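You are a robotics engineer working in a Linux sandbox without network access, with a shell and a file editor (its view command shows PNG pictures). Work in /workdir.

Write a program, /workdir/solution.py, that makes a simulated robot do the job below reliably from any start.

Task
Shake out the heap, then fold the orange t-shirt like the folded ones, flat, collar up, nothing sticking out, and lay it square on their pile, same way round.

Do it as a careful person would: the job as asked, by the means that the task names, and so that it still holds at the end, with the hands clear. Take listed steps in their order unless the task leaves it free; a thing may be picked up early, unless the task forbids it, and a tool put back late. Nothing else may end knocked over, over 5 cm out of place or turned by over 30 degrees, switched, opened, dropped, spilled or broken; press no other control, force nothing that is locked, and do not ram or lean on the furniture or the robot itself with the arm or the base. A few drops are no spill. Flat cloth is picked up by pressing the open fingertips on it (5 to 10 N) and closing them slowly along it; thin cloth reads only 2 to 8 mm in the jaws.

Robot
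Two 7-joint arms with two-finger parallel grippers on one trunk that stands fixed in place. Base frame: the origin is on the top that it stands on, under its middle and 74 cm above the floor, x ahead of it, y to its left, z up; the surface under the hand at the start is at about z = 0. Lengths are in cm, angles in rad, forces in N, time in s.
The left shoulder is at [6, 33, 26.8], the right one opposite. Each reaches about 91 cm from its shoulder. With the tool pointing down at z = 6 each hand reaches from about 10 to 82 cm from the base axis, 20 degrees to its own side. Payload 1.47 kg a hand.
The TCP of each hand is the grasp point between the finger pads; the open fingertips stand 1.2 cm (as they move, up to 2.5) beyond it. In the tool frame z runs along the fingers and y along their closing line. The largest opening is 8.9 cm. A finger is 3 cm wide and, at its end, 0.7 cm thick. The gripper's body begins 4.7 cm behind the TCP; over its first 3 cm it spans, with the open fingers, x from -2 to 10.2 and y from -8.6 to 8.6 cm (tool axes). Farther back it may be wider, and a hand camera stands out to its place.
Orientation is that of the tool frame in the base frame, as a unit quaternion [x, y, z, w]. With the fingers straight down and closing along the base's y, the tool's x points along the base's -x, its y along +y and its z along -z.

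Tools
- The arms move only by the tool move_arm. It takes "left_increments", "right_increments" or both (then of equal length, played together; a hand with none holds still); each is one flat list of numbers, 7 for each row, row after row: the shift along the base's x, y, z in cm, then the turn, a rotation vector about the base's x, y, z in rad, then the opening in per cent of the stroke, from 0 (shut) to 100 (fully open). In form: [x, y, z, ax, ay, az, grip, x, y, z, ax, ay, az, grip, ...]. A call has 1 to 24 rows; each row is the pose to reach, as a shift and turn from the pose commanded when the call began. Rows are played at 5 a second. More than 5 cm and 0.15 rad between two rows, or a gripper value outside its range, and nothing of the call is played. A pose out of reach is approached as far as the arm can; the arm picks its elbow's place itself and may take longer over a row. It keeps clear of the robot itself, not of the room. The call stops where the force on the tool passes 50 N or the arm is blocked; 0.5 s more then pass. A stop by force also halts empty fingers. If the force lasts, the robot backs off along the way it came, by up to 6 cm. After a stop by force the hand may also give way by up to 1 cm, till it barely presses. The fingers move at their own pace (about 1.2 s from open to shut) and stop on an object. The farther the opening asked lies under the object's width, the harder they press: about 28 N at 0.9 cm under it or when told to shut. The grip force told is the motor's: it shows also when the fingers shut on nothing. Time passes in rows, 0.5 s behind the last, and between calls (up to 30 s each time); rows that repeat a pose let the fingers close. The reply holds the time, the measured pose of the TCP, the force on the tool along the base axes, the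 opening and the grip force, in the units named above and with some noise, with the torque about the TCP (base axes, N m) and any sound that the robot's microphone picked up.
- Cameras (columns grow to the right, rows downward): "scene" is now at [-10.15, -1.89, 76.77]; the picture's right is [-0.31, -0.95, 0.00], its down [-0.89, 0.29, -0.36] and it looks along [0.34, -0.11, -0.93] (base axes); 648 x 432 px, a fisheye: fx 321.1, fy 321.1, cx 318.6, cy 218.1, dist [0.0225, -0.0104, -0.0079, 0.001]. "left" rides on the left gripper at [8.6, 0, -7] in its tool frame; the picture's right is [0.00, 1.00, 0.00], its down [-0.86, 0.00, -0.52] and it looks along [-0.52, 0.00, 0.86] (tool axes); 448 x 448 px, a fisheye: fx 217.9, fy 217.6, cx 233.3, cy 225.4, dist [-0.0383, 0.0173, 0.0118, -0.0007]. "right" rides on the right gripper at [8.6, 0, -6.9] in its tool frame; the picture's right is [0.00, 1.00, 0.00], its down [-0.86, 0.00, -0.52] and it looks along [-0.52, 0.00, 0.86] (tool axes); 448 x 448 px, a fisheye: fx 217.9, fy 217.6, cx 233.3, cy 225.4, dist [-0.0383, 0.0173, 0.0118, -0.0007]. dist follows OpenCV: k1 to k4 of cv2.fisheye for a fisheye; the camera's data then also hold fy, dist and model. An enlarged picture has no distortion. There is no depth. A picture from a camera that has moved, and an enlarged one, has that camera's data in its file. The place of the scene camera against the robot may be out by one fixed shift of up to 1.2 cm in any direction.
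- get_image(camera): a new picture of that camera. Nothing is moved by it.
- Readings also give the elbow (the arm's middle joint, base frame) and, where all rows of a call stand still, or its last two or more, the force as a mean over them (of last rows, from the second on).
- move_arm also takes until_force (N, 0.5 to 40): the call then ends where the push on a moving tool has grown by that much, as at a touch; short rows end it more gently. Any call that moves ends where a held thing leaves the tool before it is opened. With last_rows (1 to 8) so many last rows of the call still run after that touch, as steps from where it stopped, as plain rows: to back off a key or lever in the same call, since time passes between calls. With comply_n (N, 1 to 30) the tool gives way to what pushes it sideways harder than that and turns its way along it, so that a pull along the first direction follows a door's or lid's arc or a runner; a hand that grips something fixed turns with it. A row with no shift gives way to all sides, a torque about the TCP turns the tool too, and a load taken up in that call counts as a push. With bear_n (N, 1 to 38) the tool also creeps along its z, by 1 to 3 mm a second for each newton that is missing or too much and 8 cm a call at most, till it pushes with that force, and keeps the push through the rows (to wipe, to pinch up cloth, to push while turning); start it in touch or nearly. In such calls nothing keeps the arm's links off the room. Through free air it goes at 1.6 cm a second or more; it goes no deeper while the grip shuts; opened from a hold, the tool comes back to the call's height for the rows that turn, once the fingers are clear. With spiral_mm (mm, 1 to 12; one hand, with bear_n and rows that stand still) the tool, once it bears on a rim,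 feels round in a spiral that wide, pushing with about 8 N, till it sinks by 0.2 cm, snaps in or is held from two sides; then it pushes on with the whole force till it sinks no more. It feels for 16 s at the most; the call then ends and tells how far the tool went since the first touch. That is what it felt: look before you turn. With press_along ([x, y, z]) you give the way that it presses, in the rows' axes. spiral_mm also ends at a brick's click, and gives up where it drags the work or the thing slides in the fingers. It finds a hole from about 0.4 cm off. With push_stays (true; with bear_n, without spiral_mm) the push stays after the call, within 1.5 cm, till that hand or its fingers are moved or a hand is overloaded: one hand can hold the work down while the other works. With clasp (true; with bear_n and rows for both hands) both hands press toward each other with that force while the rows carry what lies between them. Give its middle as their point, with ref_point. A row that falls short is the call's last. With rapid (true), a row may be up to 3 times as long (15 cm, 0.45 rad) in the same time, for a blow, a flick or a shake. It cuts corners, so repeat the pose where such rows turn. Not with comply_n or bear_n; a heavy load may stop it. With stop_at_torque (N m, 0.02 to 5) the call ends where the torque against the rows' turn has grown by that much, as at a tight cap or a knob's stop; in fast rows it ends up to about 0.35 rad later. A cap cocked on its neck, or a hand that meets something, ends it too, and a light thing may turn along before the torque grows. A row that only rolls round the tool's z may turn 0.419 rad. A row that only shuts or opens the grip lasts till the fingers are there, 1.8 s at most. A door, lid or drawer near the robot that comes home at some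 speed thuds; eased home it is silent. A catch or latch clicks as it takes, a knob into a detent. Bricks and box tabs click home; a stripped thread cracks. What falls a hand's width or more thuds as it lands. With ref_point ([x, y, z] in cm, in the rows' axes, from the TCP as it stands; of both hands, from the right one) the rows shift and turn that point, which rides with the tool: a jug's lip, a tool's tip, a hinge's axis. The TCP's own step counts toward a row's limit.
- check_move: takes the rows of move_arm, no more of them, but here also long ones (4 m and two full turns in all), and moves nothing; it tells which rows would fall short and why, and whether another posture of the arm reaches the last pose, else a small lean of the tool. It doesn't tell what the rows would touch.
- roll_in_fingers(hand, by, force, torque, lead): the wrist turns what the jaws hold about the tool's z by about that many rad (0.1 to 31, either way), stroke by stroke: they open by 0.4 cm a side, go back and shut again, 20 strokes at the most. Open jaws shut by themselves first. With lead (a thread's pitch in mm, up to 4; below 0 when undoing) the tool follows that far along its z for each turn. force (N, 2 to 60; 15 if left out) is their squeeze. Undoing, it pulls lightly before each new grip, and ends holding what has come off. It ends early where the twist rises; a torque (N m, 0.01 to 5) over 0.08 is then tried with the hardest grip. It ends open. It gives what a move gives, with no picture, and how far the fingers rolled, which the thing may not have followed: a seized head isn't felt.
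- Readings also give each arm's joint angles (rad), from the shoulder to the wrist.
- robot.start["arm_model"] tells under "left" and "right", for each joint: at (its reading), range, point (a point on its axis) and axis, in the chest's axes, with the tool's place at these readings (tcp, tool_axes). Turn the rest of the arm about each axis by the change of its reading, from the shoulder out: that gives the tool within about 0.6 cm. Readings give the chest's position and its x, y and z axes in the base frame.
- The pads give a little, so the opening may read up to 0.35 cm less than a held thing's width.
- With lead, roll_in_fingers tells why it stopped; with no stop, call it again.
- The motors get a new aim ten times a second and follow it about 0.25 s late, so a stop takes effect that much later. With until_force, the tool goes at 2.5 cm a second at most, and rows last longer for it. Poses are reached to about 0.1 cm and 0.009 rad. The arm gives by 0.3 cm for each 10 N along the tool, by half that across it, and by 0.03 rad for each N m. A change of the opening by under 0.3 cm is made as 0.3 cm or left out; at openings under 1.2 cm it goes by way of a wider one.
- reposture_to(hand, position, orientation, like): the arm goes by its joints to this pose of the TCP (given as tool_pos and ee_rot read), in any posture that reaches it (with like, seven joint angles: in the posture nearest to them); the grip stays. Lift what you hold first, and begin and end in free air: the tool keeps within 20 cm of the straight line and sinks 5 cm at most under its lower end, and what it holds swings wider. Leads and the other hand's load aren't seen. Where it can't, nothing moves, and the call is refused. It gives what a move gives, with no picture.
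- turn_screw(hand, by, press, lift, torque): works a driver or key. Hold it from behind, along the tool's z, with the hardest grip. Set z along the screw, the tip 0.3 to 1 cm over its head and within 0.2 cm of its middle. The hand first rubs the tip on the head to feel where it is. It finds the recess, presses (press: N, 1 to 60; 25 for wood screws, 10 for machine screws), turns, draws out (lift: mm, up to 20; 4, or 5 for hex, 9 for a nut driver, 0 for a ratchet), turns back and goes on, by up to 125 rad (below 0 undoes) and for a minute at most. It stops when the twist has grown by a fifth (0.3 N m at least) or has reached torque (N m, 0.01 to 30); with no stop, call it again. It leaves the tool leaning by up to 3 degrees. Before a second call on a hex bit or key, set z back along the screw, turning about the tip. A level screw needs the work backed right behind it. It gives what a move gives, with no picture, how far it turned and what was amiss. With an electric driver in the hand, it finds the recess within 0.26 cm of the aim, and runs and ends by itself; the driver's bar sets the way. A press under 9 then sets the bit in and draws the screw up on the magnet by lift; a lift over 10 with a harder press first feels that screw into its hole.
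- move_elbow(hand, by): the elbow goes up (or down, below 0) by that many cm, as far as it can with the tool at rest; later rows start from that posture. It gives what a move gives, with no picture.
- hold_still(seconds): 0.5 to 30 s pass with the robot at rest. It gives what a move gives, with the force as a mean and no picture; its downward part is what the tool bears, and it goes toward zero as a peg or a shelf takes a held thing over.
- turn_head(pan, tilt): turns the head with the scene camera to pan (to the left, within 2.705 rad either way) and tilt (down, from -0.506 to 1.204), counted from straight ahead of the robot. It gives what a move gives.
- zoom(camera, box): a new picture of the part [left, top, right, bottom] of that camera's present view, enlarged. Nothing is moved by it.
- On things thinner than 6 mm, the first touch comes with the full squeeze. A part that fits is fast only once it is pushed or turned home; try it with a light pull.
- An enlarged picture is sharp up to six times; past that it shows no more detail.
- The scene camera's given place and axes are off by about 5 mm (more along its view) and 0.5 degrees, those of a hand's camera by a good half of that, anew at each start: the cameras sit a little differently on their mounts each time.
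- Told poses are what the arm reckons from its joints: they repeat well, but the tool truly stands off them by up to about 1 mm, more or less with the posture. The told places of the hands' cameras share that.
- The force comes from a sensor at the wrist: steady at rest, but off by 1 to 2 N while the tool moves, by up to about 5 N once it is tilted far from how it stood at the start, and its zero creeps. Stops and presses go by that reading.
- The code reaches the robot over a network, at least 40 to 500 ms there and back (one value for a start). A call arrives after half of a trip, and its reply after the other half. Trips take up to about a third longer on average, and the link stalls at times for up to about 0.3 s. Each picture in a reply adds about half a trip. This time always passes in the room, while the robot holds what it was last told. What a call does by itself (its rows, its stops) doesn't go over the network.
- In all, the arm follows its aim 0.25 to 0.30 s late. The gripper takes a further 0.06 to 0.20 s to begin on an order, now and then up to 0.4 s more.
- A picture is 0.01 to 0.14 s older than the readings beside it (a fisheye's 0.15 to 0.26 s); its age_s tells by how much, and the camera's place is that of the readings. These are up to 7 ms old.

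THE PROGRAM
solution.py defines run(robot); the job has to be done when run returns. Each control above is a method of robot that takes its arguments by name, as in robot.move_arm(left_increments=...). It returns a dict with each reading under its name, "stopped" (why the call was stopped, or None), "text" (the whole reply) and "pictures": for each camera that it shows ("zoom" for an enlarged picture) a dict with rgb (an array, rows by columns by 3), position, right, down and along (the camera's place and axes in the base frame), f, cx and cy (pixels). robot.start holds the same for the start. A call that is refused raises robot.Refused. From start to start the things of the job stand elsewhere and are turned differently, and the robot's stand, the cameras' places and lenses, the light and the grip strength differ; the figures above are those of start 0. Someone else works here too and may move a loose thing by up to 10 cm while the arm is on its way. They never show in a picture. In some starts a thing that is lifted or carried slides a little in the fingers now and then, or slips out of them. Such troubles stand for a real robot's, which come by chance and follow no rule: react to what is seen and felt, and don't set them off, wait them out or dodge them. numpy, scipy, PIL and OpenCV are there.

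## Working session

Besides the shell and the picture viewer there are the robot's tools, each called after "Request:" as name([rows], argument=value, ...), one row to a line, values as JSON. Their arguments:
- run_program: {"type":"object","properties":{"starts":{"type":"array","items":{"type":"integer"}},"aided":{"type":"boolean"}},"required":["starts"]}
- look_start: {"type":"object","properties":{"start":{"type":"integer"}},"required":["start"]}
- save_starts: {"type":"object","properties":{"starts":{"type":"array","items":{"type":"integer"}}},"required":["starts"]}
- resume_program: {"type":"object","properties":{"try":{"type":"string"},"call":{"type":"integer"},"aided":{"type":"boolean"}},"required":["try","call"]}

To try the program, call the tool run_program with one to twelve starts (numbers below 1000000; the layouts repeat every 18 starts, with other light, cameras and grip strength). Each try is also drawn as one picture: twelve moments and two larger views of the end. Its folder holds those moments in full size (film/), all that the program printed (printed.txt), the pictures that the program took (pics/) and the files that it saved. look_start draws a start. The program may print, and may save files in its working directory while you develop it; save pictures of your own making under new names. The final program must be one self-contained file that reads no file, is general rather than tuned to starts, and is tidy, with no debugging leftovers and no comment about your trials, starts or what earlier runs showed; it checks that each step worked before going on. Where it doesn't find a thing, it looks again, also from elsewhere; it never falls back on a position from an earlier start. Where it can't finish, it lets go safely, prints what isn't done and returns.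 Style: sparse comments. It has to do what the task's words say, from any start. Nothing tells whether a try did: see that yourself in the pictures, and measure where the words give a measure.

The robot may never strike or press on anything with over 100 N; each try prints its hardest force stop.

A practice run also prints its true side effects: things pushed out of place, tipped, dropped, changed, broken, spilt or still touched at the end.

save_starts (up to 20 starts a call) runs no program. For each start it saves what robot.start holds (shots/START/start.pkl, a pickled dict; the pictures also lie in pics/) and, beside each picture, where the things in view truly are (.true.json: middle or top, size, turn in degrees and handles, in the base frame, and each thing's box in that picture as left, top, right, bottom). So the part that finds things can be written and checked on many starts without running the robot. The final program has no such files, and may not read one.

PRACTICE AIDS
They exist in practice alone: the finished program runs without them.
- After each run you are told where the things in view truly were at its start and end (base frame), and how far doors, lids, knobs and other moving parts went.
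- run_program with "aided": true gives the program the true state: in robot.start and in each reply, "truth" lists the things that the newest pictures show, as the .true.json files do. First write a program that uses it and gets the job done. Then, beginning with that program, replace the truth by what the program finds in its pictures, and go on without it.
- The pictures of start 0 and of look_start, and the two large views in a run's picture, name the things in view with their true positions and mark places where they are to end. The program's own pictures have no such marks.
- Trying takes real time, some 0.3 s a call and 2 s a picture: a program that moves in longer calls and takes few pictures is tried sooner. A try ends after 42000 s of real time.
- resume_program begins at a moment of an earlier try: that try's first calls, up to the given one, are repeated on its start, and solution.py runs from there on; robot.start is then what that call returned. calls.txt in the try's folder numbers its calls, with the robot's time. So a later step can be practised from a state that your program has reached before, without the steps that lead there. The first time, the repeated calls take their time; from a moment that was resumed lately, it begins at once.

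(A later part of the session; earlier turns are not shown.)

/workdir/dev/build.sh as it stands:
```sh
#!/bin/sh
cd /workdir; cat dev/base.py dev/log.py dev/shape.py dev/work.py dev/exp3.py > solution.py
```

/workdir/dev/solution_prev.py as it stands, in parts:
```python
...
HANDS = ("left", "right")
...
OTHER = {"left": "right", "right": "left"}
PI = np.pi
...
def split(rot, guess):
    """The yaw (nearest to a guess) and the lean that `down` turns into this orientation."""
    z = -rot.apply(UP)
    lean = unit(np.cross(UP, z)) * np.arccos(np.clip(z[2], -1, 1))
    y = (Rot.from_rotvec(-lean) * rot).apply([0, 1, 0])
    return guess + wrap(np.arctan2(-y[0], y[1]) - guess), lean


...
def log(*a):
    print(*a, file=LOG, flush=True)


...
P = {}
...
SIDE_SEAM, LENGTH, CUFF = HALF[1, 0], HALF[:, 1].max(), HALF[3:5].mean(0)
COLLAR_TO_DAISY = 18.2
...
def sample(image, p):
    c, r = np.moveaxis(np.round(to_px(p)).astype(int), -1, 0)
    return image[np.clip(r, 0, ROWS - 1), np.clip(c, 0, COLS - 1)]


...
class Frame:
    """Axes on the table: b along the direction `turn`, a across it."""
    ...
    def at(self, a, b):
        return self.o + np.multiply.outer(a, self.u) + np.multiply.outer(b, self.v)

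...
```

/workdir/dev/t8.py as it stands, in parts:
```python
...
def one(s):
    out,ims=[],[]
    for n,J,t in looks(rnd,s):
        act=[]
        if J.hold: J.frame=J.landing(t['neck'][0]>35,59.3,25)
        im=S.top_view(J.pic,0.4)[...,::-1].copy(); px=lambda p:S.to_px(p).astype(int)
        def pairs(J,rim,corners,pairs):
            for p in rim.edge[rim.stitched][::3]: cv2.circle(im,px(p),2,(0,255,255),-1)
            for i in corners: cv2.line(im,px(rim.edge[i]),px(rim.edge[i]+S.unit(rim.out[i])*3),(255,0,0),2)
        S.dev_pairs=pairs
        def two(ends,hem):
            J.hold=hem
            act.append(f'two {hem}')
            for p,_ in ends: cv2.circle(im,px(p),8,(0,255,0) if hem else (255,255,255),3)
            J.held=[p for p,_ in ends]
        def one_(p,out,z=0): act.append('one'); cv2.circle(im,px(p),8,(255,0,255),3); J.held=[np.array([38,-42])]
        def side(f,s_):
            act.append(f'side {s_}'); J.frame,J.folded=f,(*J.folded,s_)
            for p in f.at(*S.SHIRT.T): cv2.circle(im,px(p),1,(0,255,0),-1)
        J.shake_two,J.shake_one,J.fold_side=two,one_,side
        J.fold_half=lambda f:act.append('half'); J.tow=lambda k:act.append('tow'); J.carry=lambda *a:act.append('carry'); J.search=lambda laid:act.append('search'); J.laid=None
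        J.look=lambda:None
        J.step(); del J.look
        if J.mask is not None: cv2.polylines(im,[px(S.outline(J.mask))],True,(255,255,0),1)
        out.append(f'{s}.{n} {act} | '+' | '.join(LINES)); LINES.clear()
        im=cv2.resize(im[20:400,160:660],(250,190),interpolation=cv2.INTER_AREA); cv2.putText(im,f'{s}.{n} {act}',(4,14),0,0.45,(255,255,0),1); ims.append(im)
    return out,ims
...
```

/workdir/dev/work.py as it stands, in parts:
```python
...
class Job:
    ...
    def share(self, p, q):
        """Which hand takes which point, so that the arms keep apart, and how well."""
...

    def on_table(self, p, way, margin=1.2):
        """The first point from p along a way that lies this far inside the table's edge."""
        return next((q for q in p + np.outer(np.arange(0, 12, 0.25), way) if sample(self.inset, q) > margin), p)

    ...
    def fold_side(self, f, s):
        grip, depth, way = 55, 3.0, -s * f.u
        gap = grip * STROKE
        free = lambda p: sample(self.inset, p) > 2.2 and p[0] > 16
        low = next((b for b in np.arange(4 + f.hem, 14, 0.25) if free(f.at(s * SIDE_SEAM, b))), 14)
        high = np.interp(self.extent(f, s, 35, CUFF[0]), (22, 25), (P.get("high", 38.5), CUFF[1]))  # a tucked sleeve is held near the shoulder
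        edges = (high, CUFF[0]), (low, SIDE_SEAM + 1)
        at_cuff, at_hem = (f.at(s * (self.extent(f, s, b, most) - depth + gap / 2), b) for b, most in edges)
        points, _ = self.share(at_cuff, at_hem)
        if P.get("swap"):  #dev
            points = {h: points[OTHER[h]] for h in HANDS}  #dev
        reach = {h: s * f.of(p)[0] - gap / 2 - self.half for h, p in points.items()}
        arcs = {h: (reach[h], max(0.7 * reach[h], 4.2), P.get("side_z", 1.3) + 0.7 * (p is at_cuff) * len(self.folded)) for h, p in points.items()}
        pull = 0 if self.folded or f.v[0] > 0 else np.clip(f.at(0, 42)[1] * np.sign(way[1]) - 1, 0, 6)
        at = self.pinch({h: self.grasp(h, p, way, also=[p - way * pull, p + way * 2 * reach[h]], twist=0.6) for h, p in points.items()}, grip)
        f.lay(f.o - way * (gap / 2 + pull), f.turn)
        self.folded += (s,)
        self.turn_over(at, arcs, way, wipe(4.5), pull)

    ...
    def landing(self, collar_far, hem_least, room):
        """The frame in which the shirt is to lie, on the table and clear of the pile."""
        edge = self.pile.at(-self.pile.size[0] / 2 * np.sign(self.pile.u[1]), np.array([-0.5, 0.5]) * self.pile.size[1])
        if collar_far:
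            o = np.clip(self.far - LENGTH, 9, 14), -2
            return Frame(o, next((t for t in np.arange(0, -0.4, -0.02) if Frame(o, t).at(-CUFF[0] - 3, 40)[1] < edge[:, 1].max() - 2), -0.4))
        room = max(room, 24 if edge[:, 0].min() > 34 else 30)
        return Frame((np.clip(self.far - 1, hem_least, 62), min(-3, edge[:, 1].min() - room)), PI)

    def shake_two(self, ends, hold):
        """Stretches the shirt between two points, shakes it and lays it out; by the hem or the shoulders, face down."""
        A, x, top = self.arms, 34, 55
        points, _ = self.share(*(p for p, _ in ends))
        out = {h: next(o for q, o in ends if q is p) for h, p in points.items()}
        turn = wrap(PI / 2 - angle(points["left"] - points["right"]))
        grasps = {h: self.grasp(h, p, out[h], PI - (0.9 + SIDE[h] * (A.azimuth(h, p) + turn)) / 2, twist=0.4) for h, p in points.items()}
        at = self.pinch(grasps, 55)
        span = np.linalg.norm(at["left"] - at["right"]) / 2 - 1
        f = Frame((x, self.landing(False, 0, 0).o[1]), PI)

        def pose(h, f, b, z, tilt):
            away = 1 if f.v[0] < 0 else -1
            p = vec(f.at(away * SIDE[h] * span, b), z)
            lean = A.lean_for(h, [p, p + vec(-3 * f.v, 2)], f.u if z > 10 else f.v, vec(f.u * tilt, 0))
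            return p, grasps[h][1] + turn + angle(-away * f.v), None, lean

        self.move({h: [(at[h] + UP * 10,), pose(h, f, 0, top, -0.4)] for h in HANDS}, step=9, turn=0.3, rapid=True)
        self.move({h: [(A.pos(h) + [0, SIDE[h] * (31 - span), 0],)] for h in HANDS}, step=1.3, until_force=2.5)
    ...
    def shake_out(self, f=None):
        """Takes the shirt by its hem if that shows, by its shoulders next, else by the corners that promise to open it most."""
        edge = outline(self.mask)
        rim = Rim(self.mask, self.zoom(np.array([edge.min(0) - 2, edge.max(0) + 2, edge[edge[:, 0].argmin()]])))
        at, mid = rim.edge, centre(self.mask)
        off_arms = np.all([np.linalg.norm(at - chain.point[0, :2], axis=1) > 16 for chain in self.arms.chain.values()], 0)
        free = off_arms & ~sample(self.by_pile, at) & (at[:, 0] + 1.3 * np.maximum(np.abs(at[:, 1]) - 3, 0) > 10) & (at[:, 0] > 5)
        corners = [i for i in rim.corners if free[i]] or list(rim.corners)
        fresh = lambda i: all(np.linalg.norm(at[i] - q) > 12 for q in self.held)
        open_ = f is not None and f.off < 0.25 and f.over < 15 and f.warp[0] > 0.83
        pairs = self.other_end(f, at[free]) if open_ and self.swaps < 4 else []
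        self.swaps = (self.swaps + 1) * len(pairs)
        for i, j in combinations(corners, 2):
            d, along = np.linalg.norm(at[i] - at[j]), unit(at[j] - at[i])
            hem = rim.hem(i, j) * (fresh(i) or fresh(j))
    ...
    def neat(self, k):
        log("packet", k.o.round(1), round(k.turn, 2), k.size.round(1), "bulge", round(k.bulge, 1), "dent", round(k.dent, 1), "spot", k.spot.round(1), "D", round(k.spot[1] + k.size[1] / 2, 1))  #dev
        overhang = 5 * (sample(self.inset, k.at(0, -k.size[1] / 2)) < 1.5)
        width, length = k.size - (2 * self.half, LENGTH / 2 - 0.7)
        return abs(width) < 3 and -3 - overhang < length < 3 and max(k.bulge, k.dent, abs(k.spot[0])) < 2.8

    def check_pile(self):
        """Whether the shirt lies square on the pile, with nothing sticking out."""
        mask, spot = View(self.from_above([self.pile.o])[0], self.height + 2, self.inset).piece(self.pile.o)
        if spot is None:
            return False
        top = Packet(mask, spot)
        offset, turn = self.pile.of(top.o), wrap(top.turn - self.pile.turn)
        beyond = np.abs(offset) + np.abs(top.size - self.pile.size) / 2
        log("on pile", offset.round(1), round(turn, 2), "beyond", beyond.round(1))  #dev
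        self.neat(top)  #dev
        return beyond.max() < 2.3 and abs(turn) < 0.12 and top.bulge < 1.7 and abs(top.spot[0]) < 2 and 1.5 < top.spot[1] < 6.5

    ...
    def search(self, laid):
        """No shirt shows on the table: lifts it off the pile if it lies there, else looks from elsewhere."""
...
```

```bash
cd /workdir; for s in 0 2 3; do grep -E "^RES|refused" runs/016_start$s/log.txt | cut -c1-120; grep -c "out of reach" runs/016_start$s/log.txt; done; cat runs/016_start{5,7,8,9,11,12,13,15,18}/log.txt | grep ^RES | sed 's/RES //' | awk '{print}' | grep -v "^ok" | sort | cut -c1-130; echo; cat runs/016_start{5,7,8,9,11,12,13,15,18}/log.txt | grep ^RES | sed -E 's/RES (.*) side (far=\S+) (s=\S+) .* (swap=.)/\2 \3 \4 \1/' | sort | uniq -c
```

```text
RES ok carry (37.2, 43.6) 0.15 back ((-3, 10, 98),)
RES ok carry (37.2, 43.6) -0.2 back ((-3, 10, 98),)
RES ok carry (42.8, 39.5) -0.1 back ((-3, 10, 98),)
RES ok carry (39.2, 34.9) -0.07 back ((-3, 10, 98),)
RES ok carry (35, 45) 0.0 back ((-3, 10, 98),)
RES ok carry (37.2, 43.6) 0.0 back ((-3, 10, 98),)
RES ok carry (37.2, 43.6) 0.15 back ((-3, 10, 98),)
RES ok carry (37.2, 43.6) -0.2 back ((-3, 10, 98),)
RES ok carry (42.8, 39.5) -0.1 back ((-3, 10, 98),)
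RES ok carry (39.2, 34.9) -0.07 back ((-3, 10, 98),)
RES ok carry (35, 45) 0.0 back ((-3, 10, 98),)
RES ok carry (37.2, 43.6) 0.0 back ((-3, 10, 98),)
3
RES ok carry (37.2, 43.6) 0.15 back ()
RES ok carry (37.2, 43.6) -0.2 back ()
RES ok carry (42.8, 39.5) -0.1 back ()
RES ok carry (39.2, 34.9) -0.07 back ()
RES ok carry (35, 45) 0.0 back ()
RES ok carry (37.2, 43.6) 0.0 back ()
RES ok carry (37.2, 43.6) 0.15 back ()
RES ok carry (37.2, 43.6) -0.2 back ()
RES ok carry (42.8, 39.5) -0.1 back ()
RES ok carry (39.2, 34.9) -0.07 back ()
RES ok carry (35, 45) 0.0 back ()
RES ok carry (37.2, 43.6) 0.0 back ()
5
RES ok carry (37.2, 43.6) 0.15 back ((-6, 12, 98),)
RES ok carry (37.2, 43.6) -0.2 back ((-6, 12, 98),)
RES ok carry (42.8, 39.5) -0.1 back ((-6, 12, 98),)
RES ok carry (39.2, 34.9) -0.07 back ((-6, 12, 98),)
RES ok carry (35, 45) 0.0 back ((-6, 12, 98),)
RES ok carry (37.2, 43.6) 0.0 back ((-6, 12, 98),)
RES ok carry (37.2, 43.6) 0.15 back ((-6, 12, 98),)
RES ok carry (37.2, 43.6) -0.2 back ((-6, 12, 98),)
RES ok carry (42.8, 39.5) -0.1 back ((-6, 12, 98),)
RES ok carry (39.2, 34.9) -0.07 back ((-6, 12, 98),)
RES ok carry (35, 45) 0.0 back ((-6, 12, 98),)
RES ok carry (37.2, 43.6) 0.0 back ((-6, 12, 98),)
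RES ok carry (37.2, 43.6) 0.15 back ((-6, 12, 98),)
6
a hand did not get down side far=True s=1 o=[ 7.8 -3.6] turn=0.07 sleeve=21.5 swap=1
a hand did not get down side far=True s=1 o=[ 8.4 -3.2] turn=0.00 sleeve=25.2 swap=1
a hand did not get down side far=True s=1 o=[ 8.5 -2.5] turn=-0.22 sleeve=23.5 swap=1
a hand did not get down side far=True s=1 o=[12.   0.9] turn=-0.26 sleeve=21.5 swap=1
a hand did not get there side far=True s=-1 o=[7.3 0.6] turn=0.07 sleeve=21.5 swap=0
a hand did not get there side far=True s=1 o=[ 7.  -3.9] turn=-0.23 sleeve=23.5 swap=0
a hand did not get there side far=True s=1 o=[ 7.  -3.9] turn=-0.23 sleeve=23.5 swap=1
a hand did not get there side far=True s=1 o=[ 7.2 -4.1] turn=-0.06 sleeve=21.5 swap=1
a hand did not get there side far=True s=1 o=[ 7.3 -1.6] turn=-0.14 sleeve=25.2 swap=0
a hand did not get there side far=True s=1 o=[ 7.3 -1.6] turn=-0.14 sleeve=25.2 swap=1
a hand did not get there side far=True s=1 o=[ 7.3 -4.8] turn=-0.05 sleeve=21.5 swap=0
a hand did not get there side far=True s=1 o=[ 7.3 -4.8] turn=-0.05 sleeve=21.5 swap=1
a hand did not get there side far=True s=1 o=[ 7.3 -4.9] turn=-0.18 sleeve=21.5 swap=0
a hand did not get there side far=True s=1 o=[ 7.3 -4.9] turn=-0.18 sleeve=21.5 swap=1
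a hand did not get there side far=True s=1 o=[ 7.6 -2.1] turn=-0.13 sleeve=21.5 swap=0
a hand did not get there side far=True s=1 o=[ 8.  -0.6] turn=-0.22 sleeve=25.2 swap=0
a hand did not get there side far=True s=1 o=[ 8.  -0.6] turn=-0.22 sleeve=25.2 swap=1
a hand did not get there side far=True s=1 o=[ 8.1 -2.9] turn=-0.20 sleeve=25.2 swap=0
a hand did not get there side far=True s=1 o=[ 8.1 -2.9] turn=-0.20 sleeve=25.2 swap=1
a hand did not get there side far=True s=1 o=[ 8.2 -0.1] turn=-0.20 sleeve=21.5 swap=0
a hand did not get there side far=True s=1 o=[ 8.2 -0.8] turn=-0.26 sleeve=21.5 swap=0
a hand did not get there side far=True s=1 o=[ 8.2 -4.2] turn=0.00 sleeve=23.5 swap=0
a hand did not get there side far=True s=1 o=[ 8.3 -3.1] turn=0.03 sleeve=21.5 swap=1
a hand did not get there side far=True s=1 o=[ 8.3 -4.1] turn=-0.08 sleeve=23.5 swap=0
a hand did not get there side far=True s=1 o=[ 8.3 -4.1] turn=-0.08 sleeve=23.5 swap=1
a hand did not get there side far=True s=1 o=[ 8.4 -3.2] turn=0.00 sleeve=25.2 swap=0
a hand did not get there side far=True s=1 o=[ 8.5 -2.5] turn=-0.22 sleeve=23.5 swap=0
a hand did not get there side far=True s=1 o=[ 9.  -4.4] turn=-0.21 sleeve=21.5 swap=0
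a hand did not get there side far=True s=1 o=[ 9.3 -3.1] turn=-0.24 sleeve=23.5 swap=0
a hand did not get there side far=True s=1 o=[ 9.3 -4.7] turn=-0.26 sleeve=23.5 swap=1
a hand did not get there side far=True s=1 o=[ 9.4 -0.8] turn=-0.20 sleeve=21.5 swap=0
a hand did not get there side far=True s=1 o=[ 9.6 -0.1] turn=-0.23 sleeve=25.2 swap=0
a hand did not get there side far=True s=1 o=[ 9.6 -3.8] turn=-0.09 sleeve=21.5 swap=0
a hand did not get there side far=True s=1 o=[ 9.6 -3.8] turn=-0.09 sleeve=21.5 swap=1
a hand did not get there side far=True s=1 o=[ 9.7 -2. ] turn=-0.17 sleeve=21.5 swap=0
a hand did not get there side far=True s=1 o=[ 9.8 -1.3] turn=-0.25 sleeve=25.2 swap=0
a hand did not get there side far=True s=1 o=[ 9.9 -4.3] turn=-0.06 sleeve=23.5 swap=0
a hand did not get there side far=True s=1 o=[10.3 -2.1] turn=-0.12 sleeve=25.2 swap=0
a hand did not get there side far=True s=1 o=[10.6 -1.4] turn=-0.20 sleeve=21.5 swap=0
a hand did not get there side far=True s=1 o=[10.7 -2.3] turn=-0.13 sleeve=21.5 swap=0
a hand did not get there side far=True s=1 o=[10.8 -4.4] turn=-0.18 sleeve=21.5 swap=0
a hand did not get there side far=True s=1 o=[11.2 -3.5] turn=-0.07 sleeve=23.5 swap=0
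a hand did not get there side far=True s=1 o=[11.8 -3.8] turn=-0.10 sleeve=23.5 swap=0
a hand did not get there side far=True s=1 o=[11.8 -3.8] turn=-0.10 sleeve=23.5 swap=1
a hand did not get there side far=True s=1 o=[11.8 -3.8] turn=-0.13 sleeve=23.5 swap=0
a hand did not get there side far=True s=1 o=[11.9 -2. ] turn=-0.22 sleeve=23.5 swap=0
a hand did not get there side far=True s=1 o=[12.   0.9] turn=-0.26 sleeve=21.5 swap=0
a hand did not get there side far=True s=1 o=[12.  -4.1] turn=-0.26 sleeve=21.5 swap=0
a hand did not get there side far=True s=1 o=[12.  -4.1] turn=-0.26 sleeve=21.5 swap=1
a hand did not get there side far=True s=1 o=[12.2 -3. ] turn=-0.13 sleeve=25.2 swap=0
a hand did not get there side far=True s=1 o=[12.4  0.1] turn=-0.22 sleeve=23.5 swap=0
a hand did not get there side far=True s=1 o=[12.4 -2.4] turn=-0.23 sleeve=21.5 swap=0
a hand did not get there side far=True s=1 o=[12.4 -2.4] turn=-0.23 sleeve=21.5 swap=1
a hand did not get there side far=True s=1 o=[12.4 -3.7] turn=-0.19 sleeve=23.5 swap=0
a hand did not get there side far=True s=1 o=[12.4 -3.7] turn=-0.19 sleeve=23.5 swap=1
a hand did not get there side far=True s=1 o=[12.4 -4.8] turn=-0.06 sleeve=21.5 swap=0
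a hand did not get there side far=True s=1 o=[12.7 -2.6] turn=-0.13 sleeve=25.2 swap=0
a hand did not get there side far=True s=1 o=[12.9 -1.5] turn=-0.13 sleeve=25.2 swap=0
a hand did not get there side far=True s=1 o=[7.2 0.1] turn=-0.24 sleeve=23.5 swap=0
a hand did not get there side far=True s=1 o=[7.3 1. ] turn=-0.24 sleeve=21.5 swap=0
a hand did not get there side far=True s=1 o=[8. 1.] turn=-0.25 sleeve=21.5 swap=0
a move was cut short side far=False s=1 o=[63.6  0.9] turn=3.04 sleeve=23.5 swap=0

     10 far=False s=-1 swap=0 ok
      1 far=False s=1 swap=0 a move was cut short
     15 far=False s=1 swap=0 ok
      1 far=True s=-1 swap=0 a hand did not get there
     41 far=True s=-1 swap=0 ok
     42 far=True s=-1 swap=1 ok
     41 far=True s=1 swap=0 a hand did not get there
     38 far=True s=1 swap=0 ok
      4 far=True s=1 swap=1 a hand did not get down
     15 far=True s=1 swap=1 a hand did not get there
     60 far=True s=1 swap=1 ok
```

```bash
cd /workdir; cat > dev/t13.py <<'E'
import re,glob,sys
rows=[]
for d in glob.glob(f'/workdir/runs/{int(sys.argv[1]):03d}_start*'):
    T=open(d+'/log.txt').read().split('TRY ')[1:]
    for t in T:
        L=t.split('\n'); tag=L[0]
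        if not re.search(sys.argv[2],tag): continue
        res=[l for l in L if l.startswith('RES')]
        if not res: continue
        g=[l for l in L if 'grasps' in l][0].replace('np.float64','').replace('  grasps ','')
        msgs=[re.sub(r'^#\d+ (\w+):.*?\| (l \[.*?\]).*?j3=(\S+) \| (r \[.*?\]).*?j3=(\S+)',r'\1 \2 \3 \4 \5',l).replace('hand out of reach, approached as far as the arm can: ','')[:200] for l in L if 'out of reach' in l and not l.split()[1].startswith(('park','withdraw'))]
        rows.append((res[0][4:14],tag[14:],g,msgs))
for r in sorted(rows):
    if r[3]: print(r[0],r[1],r[2],'\n     ',r[3][0])
print(len(rows),sum(not r[3] for r in rows),'clean')
E
python3 dev/t13.py 16 'far=True s=1 .*swap=1' | cut -c1-260; python3 dev/t13.py 16 'far=False' | cut -c1-260
```

```text
a hand did s=1 o=[ 7.  -3.9] turn=-0.23 sleeve=23.5 swap=1 {'left': ([16.3, -24.3], (2.91), [0.0, 0.0, 0.0]), 'right': ([36.7, -34.5], (-3.38), [0.0, 0.0, 0.0])} 
      pinch l [20.0, -24.2, 16.0] 0.8 r [36.8, -34.5, 14.5] 0.3 left row 7 (row 7: the arm would meet the other arm; short by 3.7 cm and 0.0 rad) / stops so far: 1 
a hand did s=1 o=[ 7.2 -4.1] turn=-0.06 sleeve=21.5 swap=1 {'left': ([16.2, -22.3], (3.09), [0.0, 0.0, 0.0]), 'right': ([44.5, -27.1], (-3.2), [0.0, 0.0, 0.0])} 
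      pinch l [18.9, -22.2, 15.6] 1.9 r [44.4, -26.9, 14.5] 0.4 left row 7 (row 7: the arm would meet the other arm; short by 3.0 cm and 0.0 rad) 
a hand did s=1 o=[ 7.3 -1.6] turn=-0.14 sleeve=25.2 swap=1 {'left': ([16.1, -20.9], (3.0), [0.0, 0.0, 0.0]), 'right': ([36.5, -30.7], (-3.28), [0.0, 0.0, 0.0])} 
      pinch l [18.4, -20.8, 15.6] 1.9 r [36.6, -30.6, 14.6] 0.3 left row 7 (row 7: the arm would meet the other arm; short by 2.4 cm and 0.0 rad) 
a hand did s=1 o=[ 7.3 -4.8] turn=-0.05 sleeve=21.5 swap=1 {'left': ([16.1, -23.1], (3.09), [0.0, 0.0, 0.0]), 'right': ([44.6, -27.7], (-3.19), [0.0, 0.0, 0.0])} 
      pinch l [18.0, -23.1, 15.3] 2.1 r [44.6, -27.7, 14.5] 0.3 left row 7 (row 7: the arm would meet the other arm; short by 2.1 cm and 0.0 rad) / stops so far: 2 
a hand did s=1 o=[ 7.3 -4.9] turn=-0.18 sleeve=21.5 swap=1 {'left': ([16.1, -24.5], (2.96), [0.0, 0.0, 0.0]), 'right': ([41.3, -32.5], (-3.33), [0.0, 0.0, 0.0])} 
      pinch l [18.1, -24.5, 15.3] 2.0 r [41.4, -32.4, 14.5] 0.0 left row 7 (row 7: the arm would meet the robot's body; short by 2.1 cm and 0.0 rad) / stops so far: 2 
a hand did s=1 o=[ 7.8 -3.6] turn=0.07 sleeve=21.5 swap=1 {'left': ([16.0, -20.9], (3.21), [-0.0, 0.0, 0.0]), 'right': ([47.6, -22.0], (-3.07), [-0.0, 0.0, 0.0])} 
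      pinch l [17.4, -20.8, 15.0] 1.0 r [47.6, -22.0, 14.5] 0.4 left row 7 (row 7: the arm would meet the other arm; short by 1.5 cm and 0.0 rad) / stops so far: 1 
a hand did s=1 o=[ 8.  -0.6] turn=-0.22 sleeve=25.2 swap=1 {'left': ([16.1, -20.5], (2.92), [0.0, 0.0, 0.0]), 'right': ([35.0, -31.7], (-3.36), [0.0, 0.0, 0.0])} 
      pinch l [18.2, -20.4, 15.4] 1.9 r [35.0, -31.7, 14.5] 0.4 left row 7 (row 7: the arm would meet the other arm; short by 2.2 cm and 0.0 rad) / stops so far: 1 
a hand did s=1 o=[ 8.1 -2.9] turn=-0.20 sleeve=25.2 swap=1 {'left': ([16.2, -22.5], (2.95), [0.0, 0.0, 0.0]), 'right': ([35.8, -33.3], (-3.34), [0.0, 0.0, 0.0])} 
      pinch l [19.7, -22.6, 15.9] 1.9 r [35.8, -33.2, 14.6] 0.3 left row 7 (row 7: the arm would meet the other arm; short by 3.9 cm and 0.0 rad) 
a hand did s=1 o=[ 8.3 -3.1] turn=0.03 sleeve=21.5 swap=1 {'left': ([16.1, -20.7], (3.17), [-0.0, 0.0, 0.0]), 'right': ([47.4, -22.9], (-3.11), [-0.0, 0.0, 0.0])} 
      pinch l [19.0, -20.7, 15.7] 1.8 r [47.4, -22.9, 14.5] 0.6 left row 7 (row 7: the arm would meet the other arm; short by 3.2 cm and 0.0 rad) / stops so far: 1 
a hand did s=1 o=[ 8.3 -4.1] turn=-0.08 sleeve=23.5 swap=1 {'left': ([16.1, -22.5], (3.06), [0.0, 0.0, 0.0]), 'right': ([42.2, -29.9], (-3.22), [0.0, 0.0, 0.0])} 
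      pinch l [18.6, -22.4, 15.6] 0.9 r [42.2, -29.8, 14.4] 0.3 left row 7 (row 7: the arm would meet the other arm; short by 2.8 cm and 0.0 rad) / stops so far: 1 
a hand did s=1 o=[ 8.4 -3.2] turn=0.00 sleeve=25.2 swap=1 {'left': ([16.2, -20.9], (3.15), [-0.0, 0.0, 0.0]), 'right': ([41.5, -27.7], (-3.14), [-0.0, 0.0, 0.0])} 
      pinch l [18.0, -20.9, 15.3] 1.9 r [41.6, -27.7, 14.5] 0.3 left row 7 (row 7: the arm would meet the other arm; short by 1.8 cm and 0.0 rad) / stops so far: 1 
a hand did s=1 o=[ 8.5 -2.5] turn=-0.22 sleeve=23.5 swap=1 {'left': ([16.3, -22.5], (2.92), [0.0, 0.0, 0.0]), 'right': ([38.2, -32.9], (-3.37), [0.0, 0.0, 0.0])} 
      pinch l [17.6, -22.5, 15.0] 2.1 r [38.2, -32.8, 14.6] 0.1 left row 7 (row 7: the arm would meet the other arm; short by 1.3 cm and 0.0 rad) 
a hand did s=1 o=[ 9.3 -4.7] turn=-0.26 sleeve=23.5 swap=1 {'left': ([38.1, -35.9], (2.89), [-0.11, -0.44, 0.0]), 'right': ([16.2, -24.7], (-3.4), [0.11, 0.44, 0.0])} 
      pinch l [39.7, -23.4, 18.3] 2.0 r [23.0, -28.0, 18.3] -0.1 left row 6 (row 6: the arm would meet the other arm; short by 0.8 cm and 0.0 rad) / stops so far: 1 
a hand did s=1 o=[ 9.6 -3.8] turn=-0.09 sleeve=21.5 swap=1 {'left': ([16.3, -22.1], (3.05), [0.0, 0.0, 0.0]), 'right': ([46.1, -28.1], (-3.23), [0.0, 0.0, 0.0])} 
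      pinch l [19.6, -22.2, 15.9] 1.0 r [46.2, -28.1, 14.5] 0.5 left row 7 (row 7: the arm would meet the other arm; short by 3.6 cm and 0.0 rad) / stops so far: 1 
a hand did s=1 o=[11.8 -3.8] turn=-0.10 sleeve=23.5 swap=1 {'left': ([16.2, -22.1], (3.04), [0.0, 0.0, 0.0]), 'right': ([45.2, -30.1], (-3.24), [0.0, 0.0, 0.0])} 
      pinch l [19.2, -22.1, 15.8] 1.0 r [45.2, -30.0, 14.5] 0.4 left row 7 (row 7: the arm would meet the other arm; short by 3.2 cm and 0.0 rad) / stops so far: 1 
a hand did s=1 o=[12.   0.9] turn=-0.26 sleeve=21.5 swap=1 {'left': ([16.2, -18.6], (2.88), [0.0, 0.0, 0.0]), 'right': ([43.9, -29.2], (-3.4), [0.0, 0.0, 0.0])} 
      pinch l [16.8, -18.6, 14.7] 1.8 r [43.9, -29.2, 14.5] 0.5 left row 7 (row 7: the arm would meet the other arm; short by 0.8 cm and 0.0 rad) 
a hand did s=1 o=[12.  -4.1] turn=-0.26 sleeve=21.5 swap=1 {'left': ([16.1, -23.5], (2.88), [0.0, 0.0, 0.0]), 'right': ([43.9, -34.1], (-3.4), [0.0, 0.0, 0.0])} 
      pinch l [20.3, -23.6, 16.2] 1.0 r [43.8, -34.1, 14.5] 0.4 left row 7 (row 7: the arm would meet the other arm; short by 4.5 cm and 0.0 rad) / stops so far: 2 
a hand did s=1 o=[12.4 -2.4] turn=-0.23 sleeve=21.5 swap=1 {'left': ([16.4, -21.5], (2.91), [0.0, 0.0, 0.0]), 'right': ([45.0, -31.7], (-3.37), [0.0, 0.0, 0.0])} 
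      pinch l [18.7, -21.5, 15.5] 2.0 r [45.0, -31.8, 14.5] 0.3 left row 7 (row 7: the arm would meet the other arm; short by 2.5 cm and 0.0 rad) / stops so far: 1 
a hand did s=1 o=[12.4 -3.7] turn=-0.19 sleeve=23.5 swap=1 {'left': ([16.2, -22.3], (2.95), [0.0, 0.0, 0.0]), 'right': ([43.2, -33.1], (-3.33), [0.0, 0.0, 0.0])} 
      pinch l [18.2, -22.3, 15.3] 2.1 r [43.3, -33.0, 14.5] 0.2 left row 7 (row 7: the arm would meet the other arm; short by 2.2 cm and 0.0 rad) / stops so far: 1 
ok side fa s=1 o=[ 9.  -2.4] turn=0.06 sleeve=25.2 swap=1 {'left': ([16.1, -19.7], (3.2), [-0.0, 0.0, 0.0]), 'right': ([43.6, -24.9], (-3.08), [-0.0, 0.0, 0.0])} 
      pinch l [17.2, -19.6, 14.8] 1.0 r [43.5, -24.8, 14.5] 0.3 left row 7 (row 7: the arm would meet the other arm; short by 0.9 cm and 0.0 rad) / stops so far: 1 
ok side fa s=1 o=[ 9.4 -0.8] turn=-0.20 sleeve=21.5 swap=1 {'left': ([16.2, -20.3], (2.95), [0.0, 0.0, 0.0]), 'right': ([43.1, -28.9], (-3.34), [0.0, 0.0, 0.0])} 
      pinch l [17.2, -20.4, 14.9] 1.0 r [43.1, -28.8, 14.5] 0.3 left row 7 (row 7: the arm would meet the other arm; short by 1.0 cm and 0.0 rad) / stops so far: 2 
ok side fa s=1 o=[ 9.6 -0.1] turn=-0.23 sleeve=25.2 swap=1 {'left': ([16.3, -19.9], (2.91), [0.0, 0.0, 0.0]), 'right': ([36.2, -31.5], (-3.37), [0.0, 0.0, 0.0])} 
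      pinch l [17.1, -19.9, 14.8] 1.9 r [36.2, -31.4, 14.5] 0.4 left row 7 (row 7: the arm would meet the other arm; short by 0.9 cm and 0.0 rad) 
ok side fa s=1 o=[10.8 -4.4] turn=-0.18 sleeve=21.5 swap=1 {'left': ([16.2, -23.5], (2.96), [0.0, 0.0, 0.0]), 'right': ([44.8, -32.1], (-3.33), [0.0, 0.0, 0.0])} 
      pinch l [18.0, -23.4, 15.2] 2.1 r [44.9, -32.0, 14.6] 0.1 left row 7 (row 7: the arm would meet the other arm; short by 1.7 cm and 0.0 rad) / stops so far: 3 
ok side fa s=1 o=[11.9 -2. ] turn=-0.22 sleeve=23.5 swap=1 {'left': ([16.3, -21.3], (2.92), [0.0, 0.0, 0.0]), 'right': ([41.6, -32.3], (-3.36), [0.0, 0.0, 0.0])} 
      pinch l [17.2, -21.2, 14.8] 1.9 r [41.7, -32.2, 14.5] 0.1 left row 7 (row 7: the arm would meet the other arm; short by 1.0 cm and 0.0 rad) / stops so far: 1 
ok side fa s=1 o=[12.2 -4.7] turn=-0.02 sleeve=21.5 swap=1 {'left': ([17.9, -22.5], (3.13), [0.0, 0.0, 0.0]), 'right': ([50.4, -26.3], (-3.16), [0.0, 0.0, 0.0])} 
      pinch l [18.4, -22.5, 14.9] 0.8 r [50.4, -26.3, 14.4] 0.3 left row 7 (row 7: the arm would meet the other arm; short by 0.6 cm and 0.0 rad) / stops so far: 1 
ok side fa s=1 o=[12.9 -1.5] turn=-0.13 sleeve=25.2 swap=1 {'left': ([16.5, -19.9], (3.01), [0.0, 0.0, 0.0]), 'right': ([42.5, -30.1], (-3.27), [0.0, 0.0, 0.0])} 
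      pinch l [17.3, -19.9, 14.8] 1.9 r [42.6, -30.1, 14.5] 0.3 left row 7 (row 7: the arm would meet the other arm; short by 0.8 cm and 0.0 rad) / stops so far: 3 
79 53 clean
a move was  s=1 o=[63.6  0.9] turn=3.04 sleeve=23.5 swap=0 {'left': ([30.4, 27.3], (3.04), [-0.0, -0.0, 0.0]), 'right': ([59.3, 19.1], (-3.24), [-0.03, -0.35, 0.0])} 
      move l [28.9, 11.5, 13.5] 0.7 r [57.6, 11.6, 11.2] 2.3 left row 9 (row 9: the arm would meet the other arm; short by 0.4 cm and 0.0 rad) 
26 25 clean
```

```bash
cd /workdir; python3 dev/t13.py 16 'far=True s=-1' | cut -c1-260; grep -h "STOP" runs/016_start*/log.txt | sed -E 's/^#[0-9]+ (\w+).*j3=\S+ /\1 /' | sed -E 's/[0-9.]+/N/g' | sort | uniq -c | sort -rn | head -12 | cut -c1-330; grep -h -A4 "TRY side far=False s=1 o=\[63.6  0.9\]" runs/016_start*/log.txt | cut -c1-480; grep -h "stops so far" runs/016_start5/log.txt | head -3 | cut -c150-500; head -c 900 runs/016_start5/calls.txt
```

```text
a hand did s=-1 o=[7.3 0.6] turn=0.07 sleeve=21.5 swap=0 {'left': ([16.1, 18.8], (3.21), [-0.02, 0.3, 0.0]), 'right': ([44.3, 24.1], (-3.07), [0.0, -0.0, 0.0])} 
      pinch l [21.7, 18.9, 16.4] 0.7 r [49.0, 23.4, 16.7] 0.4 right row 6 (row 6: the arm is stretched; short by 0.8 cm and 0.0 rad) / stops so far: 1 
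84 83 clean
      9 pinch left hand out of reach, approached as far as the arm can: row N (row N: the arm would meet the other arm; short by N cm and N rad) / right hand out of reach, approached as far as the arm can: row N (row N: the arm would meet the other arm; short by N c STOP
      8 let_go stops so far: N / stopped in row N (left hand): the arm was blocked (arm near the other arm); the commanded pose is now the measured one STOP
      4 pinch left hand out of reach, approached as far as the arm can: row N (row N: the arm would meet the other arm; short by N cm and N rad) / stops so far: N / stopped in row N (left hand): the arm was blocked (arm near the other arm); the commanded pose is now the STOP
      1 let_go stops so far: N / stopped in row N (right hand): the arm was blocked (arm near the robot's body); the commanded pose is now the measured one STOP
TRY side far=False s=1 o=[63.6  0.9] turn=3.04 sleeve=23.5 swap=0
  grasps {'left': ([30.4, 27.3], np.float64(3.04), [-0.0, -0.0, 0.0]), 'right': ([59.3, 19.1], np.float64(-3.24), [-0.03, -0.35, 0.0])}
#8 pinch:move_arm t=22.0 (+3.4, real 9/65) | l [30.4, 27.3, 14.5] F[0, 0, 0] o4.76 g0 j3=0.4 | r [58.6, 19.2, 14.4] F[0, 0, -1] o4.76 g0 j3=2.3  
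#9 pinch:move_arm t=23.2 (+1.2, real 4/70) | l [30.5, 27.2, 7.5] F[0, 0, 0] o4.76 g0 j3=0.4 | r [58.4, 19.2, 7.3] F[0, 0, -1] o4.72 g0 j3=2.3  
#10 move:move_arm t=25.6 (+2.4, real 7/77) | l [28.9, 11.5, 13.5] F[0, 0, 0] o4.76 g0 j3=0.7 | r [57.6, 11.6, 11.2] F[-1, 0, 0] o4.76 g0 j3=2.3 left hand out of reach, approached as far as the arm can: row 9 (row 9: the arm would meet the other arm; short by 0.4 cm and 0.0 rad) 
eft hand out of reach, approached as far as the arm can: row 6 (row 6: the arm would meet the other arm; short by 1.3 cm and 0.0 rad) / stops so far: 1 / stopped in row 7 (left hand): the arm was blocked (arm near the other arm); the commanded pose is now the STOP
tops so far: 1 
ops so far: 1 
1 3.0 s reposture_to
2 6.0 s reposture_to
3 9.4 s move_arm
4 10.6 s move_arm
5 13.8 s move_arm
6 15.9 s move_arm
7 19.8 s move_arm
8 22.5 s move_arm
9 24.4 s move_arm
10 28.3 s move_arm
11 31.9 s move_arm
12 33.6 s move_arm
13 36.6 s move_arm
14 39.2 s move_arm
15 41.3 s move_arm
16 43.8 s move_arm
17 44.8 s move_arm
18 47.8 s move_arm
19 49.8 s move_arm
20 52.0 s move_arm
21 54.5 s move_arm
22 56.2 s move_arm
23 59.1 s move_arm
24 61.1 s move_arm
25 62.9 s move_arm
26 65.2 s move_arm
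27 67.0 s move_arm
28 69.8 s move_arm
29 71.9 s move_arm
30 73.9 s move_arm
31 75.5 s reposture_to
32 77.9 s move_arm
33 79.2 s move_arm
34 82.1 s move_arm
35 83.9 s move_arm
36 85.7 s move_arm
37 88.4 s move_arm
38 89.5 s move_arm
39 92.3 s move_arm
40 94.1 s move_arm
41 96.4 s move_arm
42 98.7 s move_arm
43 99.9 s move_arm
44 102.9 s move_arm
45 104.7 s move_arm
46 106.7 s move_arm
47 108.8 s move_arm
48 
```

```bash
cd /workdir; for f in runs/016_start*/log.txt; do awk '/^TRY/{t=$0} /let_go.*STOP/{print t; print "    " substr($0,1,170)}' $f; done
```

```text
TRY carry (37.2, 43.6) -0.2 back ((-3, 10, 98),)
    #16 let_go:move_arm t=54.8 (+4.2, real 13/163) | l [28.1, 53.8, 11.7] F[0, 0, 0] o8.72 g0 j3=-1.3 | r [24.5, 37.1, 12.1] F[-1, 0, 0] o8.68 g0 j3=2.3 stops so far: 1 / sto
TRY carry (37.2, 43.6) -0.2 back ((-3, 10, 98),)
    #68 let_go:move_arm t=234.2 (+4.4, real 11/721) | l [28.5, 53.6, 11.7] F[0, 0, 1] o8.72 g0 j3=-1.3 | r [25.0, 37.0, 12.0] F[-2, 0, 0] o8.64 g0 j3=2.3 stops so far: 2 / st
TRY carry (37.2, 43.6) -0.2 back ()
    #17 let_go:move_arm t=54.1 (+4.1, real 14/168) | l [28.2, 53.6, 11.6] F[0, 0, 0] o8.71 g0 j3=-1.3 | r [24.8, 37.1, 12.0] F[0, 0, 0] o8.71 g0 j3=2.3 stops so far: 1 / stop
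TRY carry (35, 45) 0.0 back ()
    #44 let_go:move_arm t=132.7 (+4.8, real 12/396) | l [22.4, 53.0, 12.9] F[0, 0, 0] o8.71 g0 j3=-1.2 | r [22.6, 36.0, 13.1] F[0, 0, 1] o8.76 g0 j3=2.5 stops so far: 2 / sto
TRY carry (37.2, 43.6) -0.2 back ()
    #73 let_go:move_arm t=222.2 (+4.2, real 11/705) | l [28.0, 53.8, 11.8] F[0, 0, 0] o8.76 g0 j3=-1.3 | r [24.4, 37.3, 12.1] F[0, 1, 0] o8.71 g0 j3=2.3 stops so far: 3 / sto
TRY carry (37.2, 43.6) -0.2 back ((-6, 12, 98),)
    #16 let_go:move_arm t=52.2 (+3.9, real 15/161) | l [28.4, 53.6, 11.6] F[0, 0, 0] o8.7 g0 j3=-1.3 | r [24.8, 37.1, 12.0] F[-1, 0, 0] o8.67 g0 j3=2.3 stops so far: 1 / stop
TRY carry (35, 45) 0.0 back ((-6, 12, 98),)
    #42 let_go:move_arm t=134.3 (+4.5, real 12/396) | l [23.5, 53.0, 13.4] F[0, -1, 0] o8.77 g0 j3=-1.2 | r [22.7, 36.1, 13.0] F[0, 0, 1] o8.7 g0 j3=2.7 stops so far: 2 / sto
TRY carry (37.2, 43.6) -0.2 back ((-6, 12, 98),)
    #70 let_go:move_arm t=223.3 (+4.0, real 15/693) | l [28.3, 53.7, 11.6] F[0, -1, 1] o8.67 g0 j3=-1.3 | r [24.9, 37.1, 12.0] F[0, 0, 0] o8.67 g0 j3=2.3 stops so far: 3 / st
TRY carry (35, 45) 0.0 back ((-6, 12, 98),)
    #96 let_go:move_arm t=302.5 (+4.4, real 11/913) | l [24.5, 53.0, 12.4] F[0, 0, 1] o8.7 g0 j3=-1.2 | r [23.3, 36.2, 12.2] F[-1, 0, 1] o8.7 g0 j3=2.7 stops so far: 4 / stop
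```

```bash
cd /workdir; python3 - <<'E'
s=open('dev/work.py').read()
def rep(a,b,n=1):
    global s
    assert s.count(a)==n,(a,s.count(a))
    s=s.replace(a,b)
rep('''        free = lambda p: sample(self.inset, p) > 2.2 and p[0] > 16
''','''        free = lambda p: sample(self.inset, p) > 2.2 and p[0] > P.get("near_x", 15.5) and self.off_arms(p) > 19.5
''')
rep('''        points, _ = self.share(at_cuff, at_hem)
        if P.get("swap"):  #dev
            points = {h: points[OTHER[h]] for h in HANDS}  #dev
''','''        own = "left" if way[1] < 0 else "right"
        points = {own: at_cuff, OTHER[own]: at_hem}
''')
rep('''    def on_table(self, p, way, margin=1.2):''','''    def off_arms(self, p):
        return np.min([np.linalg.norm(p - chain.point[0, :2], axis=-1) for chain in self.arms.chain.values()], 0)

    def on_table(self, p, way, margin=1.2):''')
rep('''        off_arms = np.all([np.linalg.norm(at - chain.point[0, :2], axis=1) > 16 for chain in self.arms.chain.values()], 0)
        free = off_arms & ~sample''','''        free = (self.off_arms(at) > 16) & ~sample''')
rep('''            o = np.clip(self.far - LENGTH, 9, 14), -2
            return Frame(o, next((t for t in np.arange(0, -0.4, -0.02) if Frame(o, t).at(-CUFF[0] - 3, 40)[1] < edge[:, 1].max() - 2), -0.4))
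''','''            frames = [Frame((np.clip(self.far - LENGTH - 1, 9, 16), 0.5 + 12 * t), -t) for t in np.arange(0, 0.41, 0.02)]
            return next((f for f in frames if f.at(-CUFF[0] - 1.5, 40)[1] < edge[:, 1].max() - 2), frames[-1])
''')
rep('''        f = Frame((x, self.landing(False, 0, 0).o[1]), PI)
''','''        f = Frame((x, self.landing(False, 0, 0).o[1]), PI)
''')
rep('''        return abs(width) < 3 and -3 - overhang < length < 3 and max(k.bulge, k.dent, abs(k.spot[0])) < 2.8
''','''        square = abs(width) < 2.1 and -3 - overhang < length < 2.8 and max(k.bulge, k.dent) < 2.3
        return square and abs(k.spot[0]) < 1.9 and k.size[1] / 2 + k.spot[1] < COLLAR_TO_DAISY + 2.4
''')
rep("abs(top.spot[0]) < 2 and","abs(top.spot[0]) < 1.8 and")
open('dev/work.py','w').write(s)
s=open('dev/t8.py').read()
s=s.replace("        if J.hold: J.frame=J.landing(t['neck'][0]>35,59.3,25)\n","")
open('dev/t8.py','w').write(s)
E
sh dev/build.sh; cd dev; python3 t8.py 15 217,220,222,226,235,238,240,244
```

```text
(no output)
```

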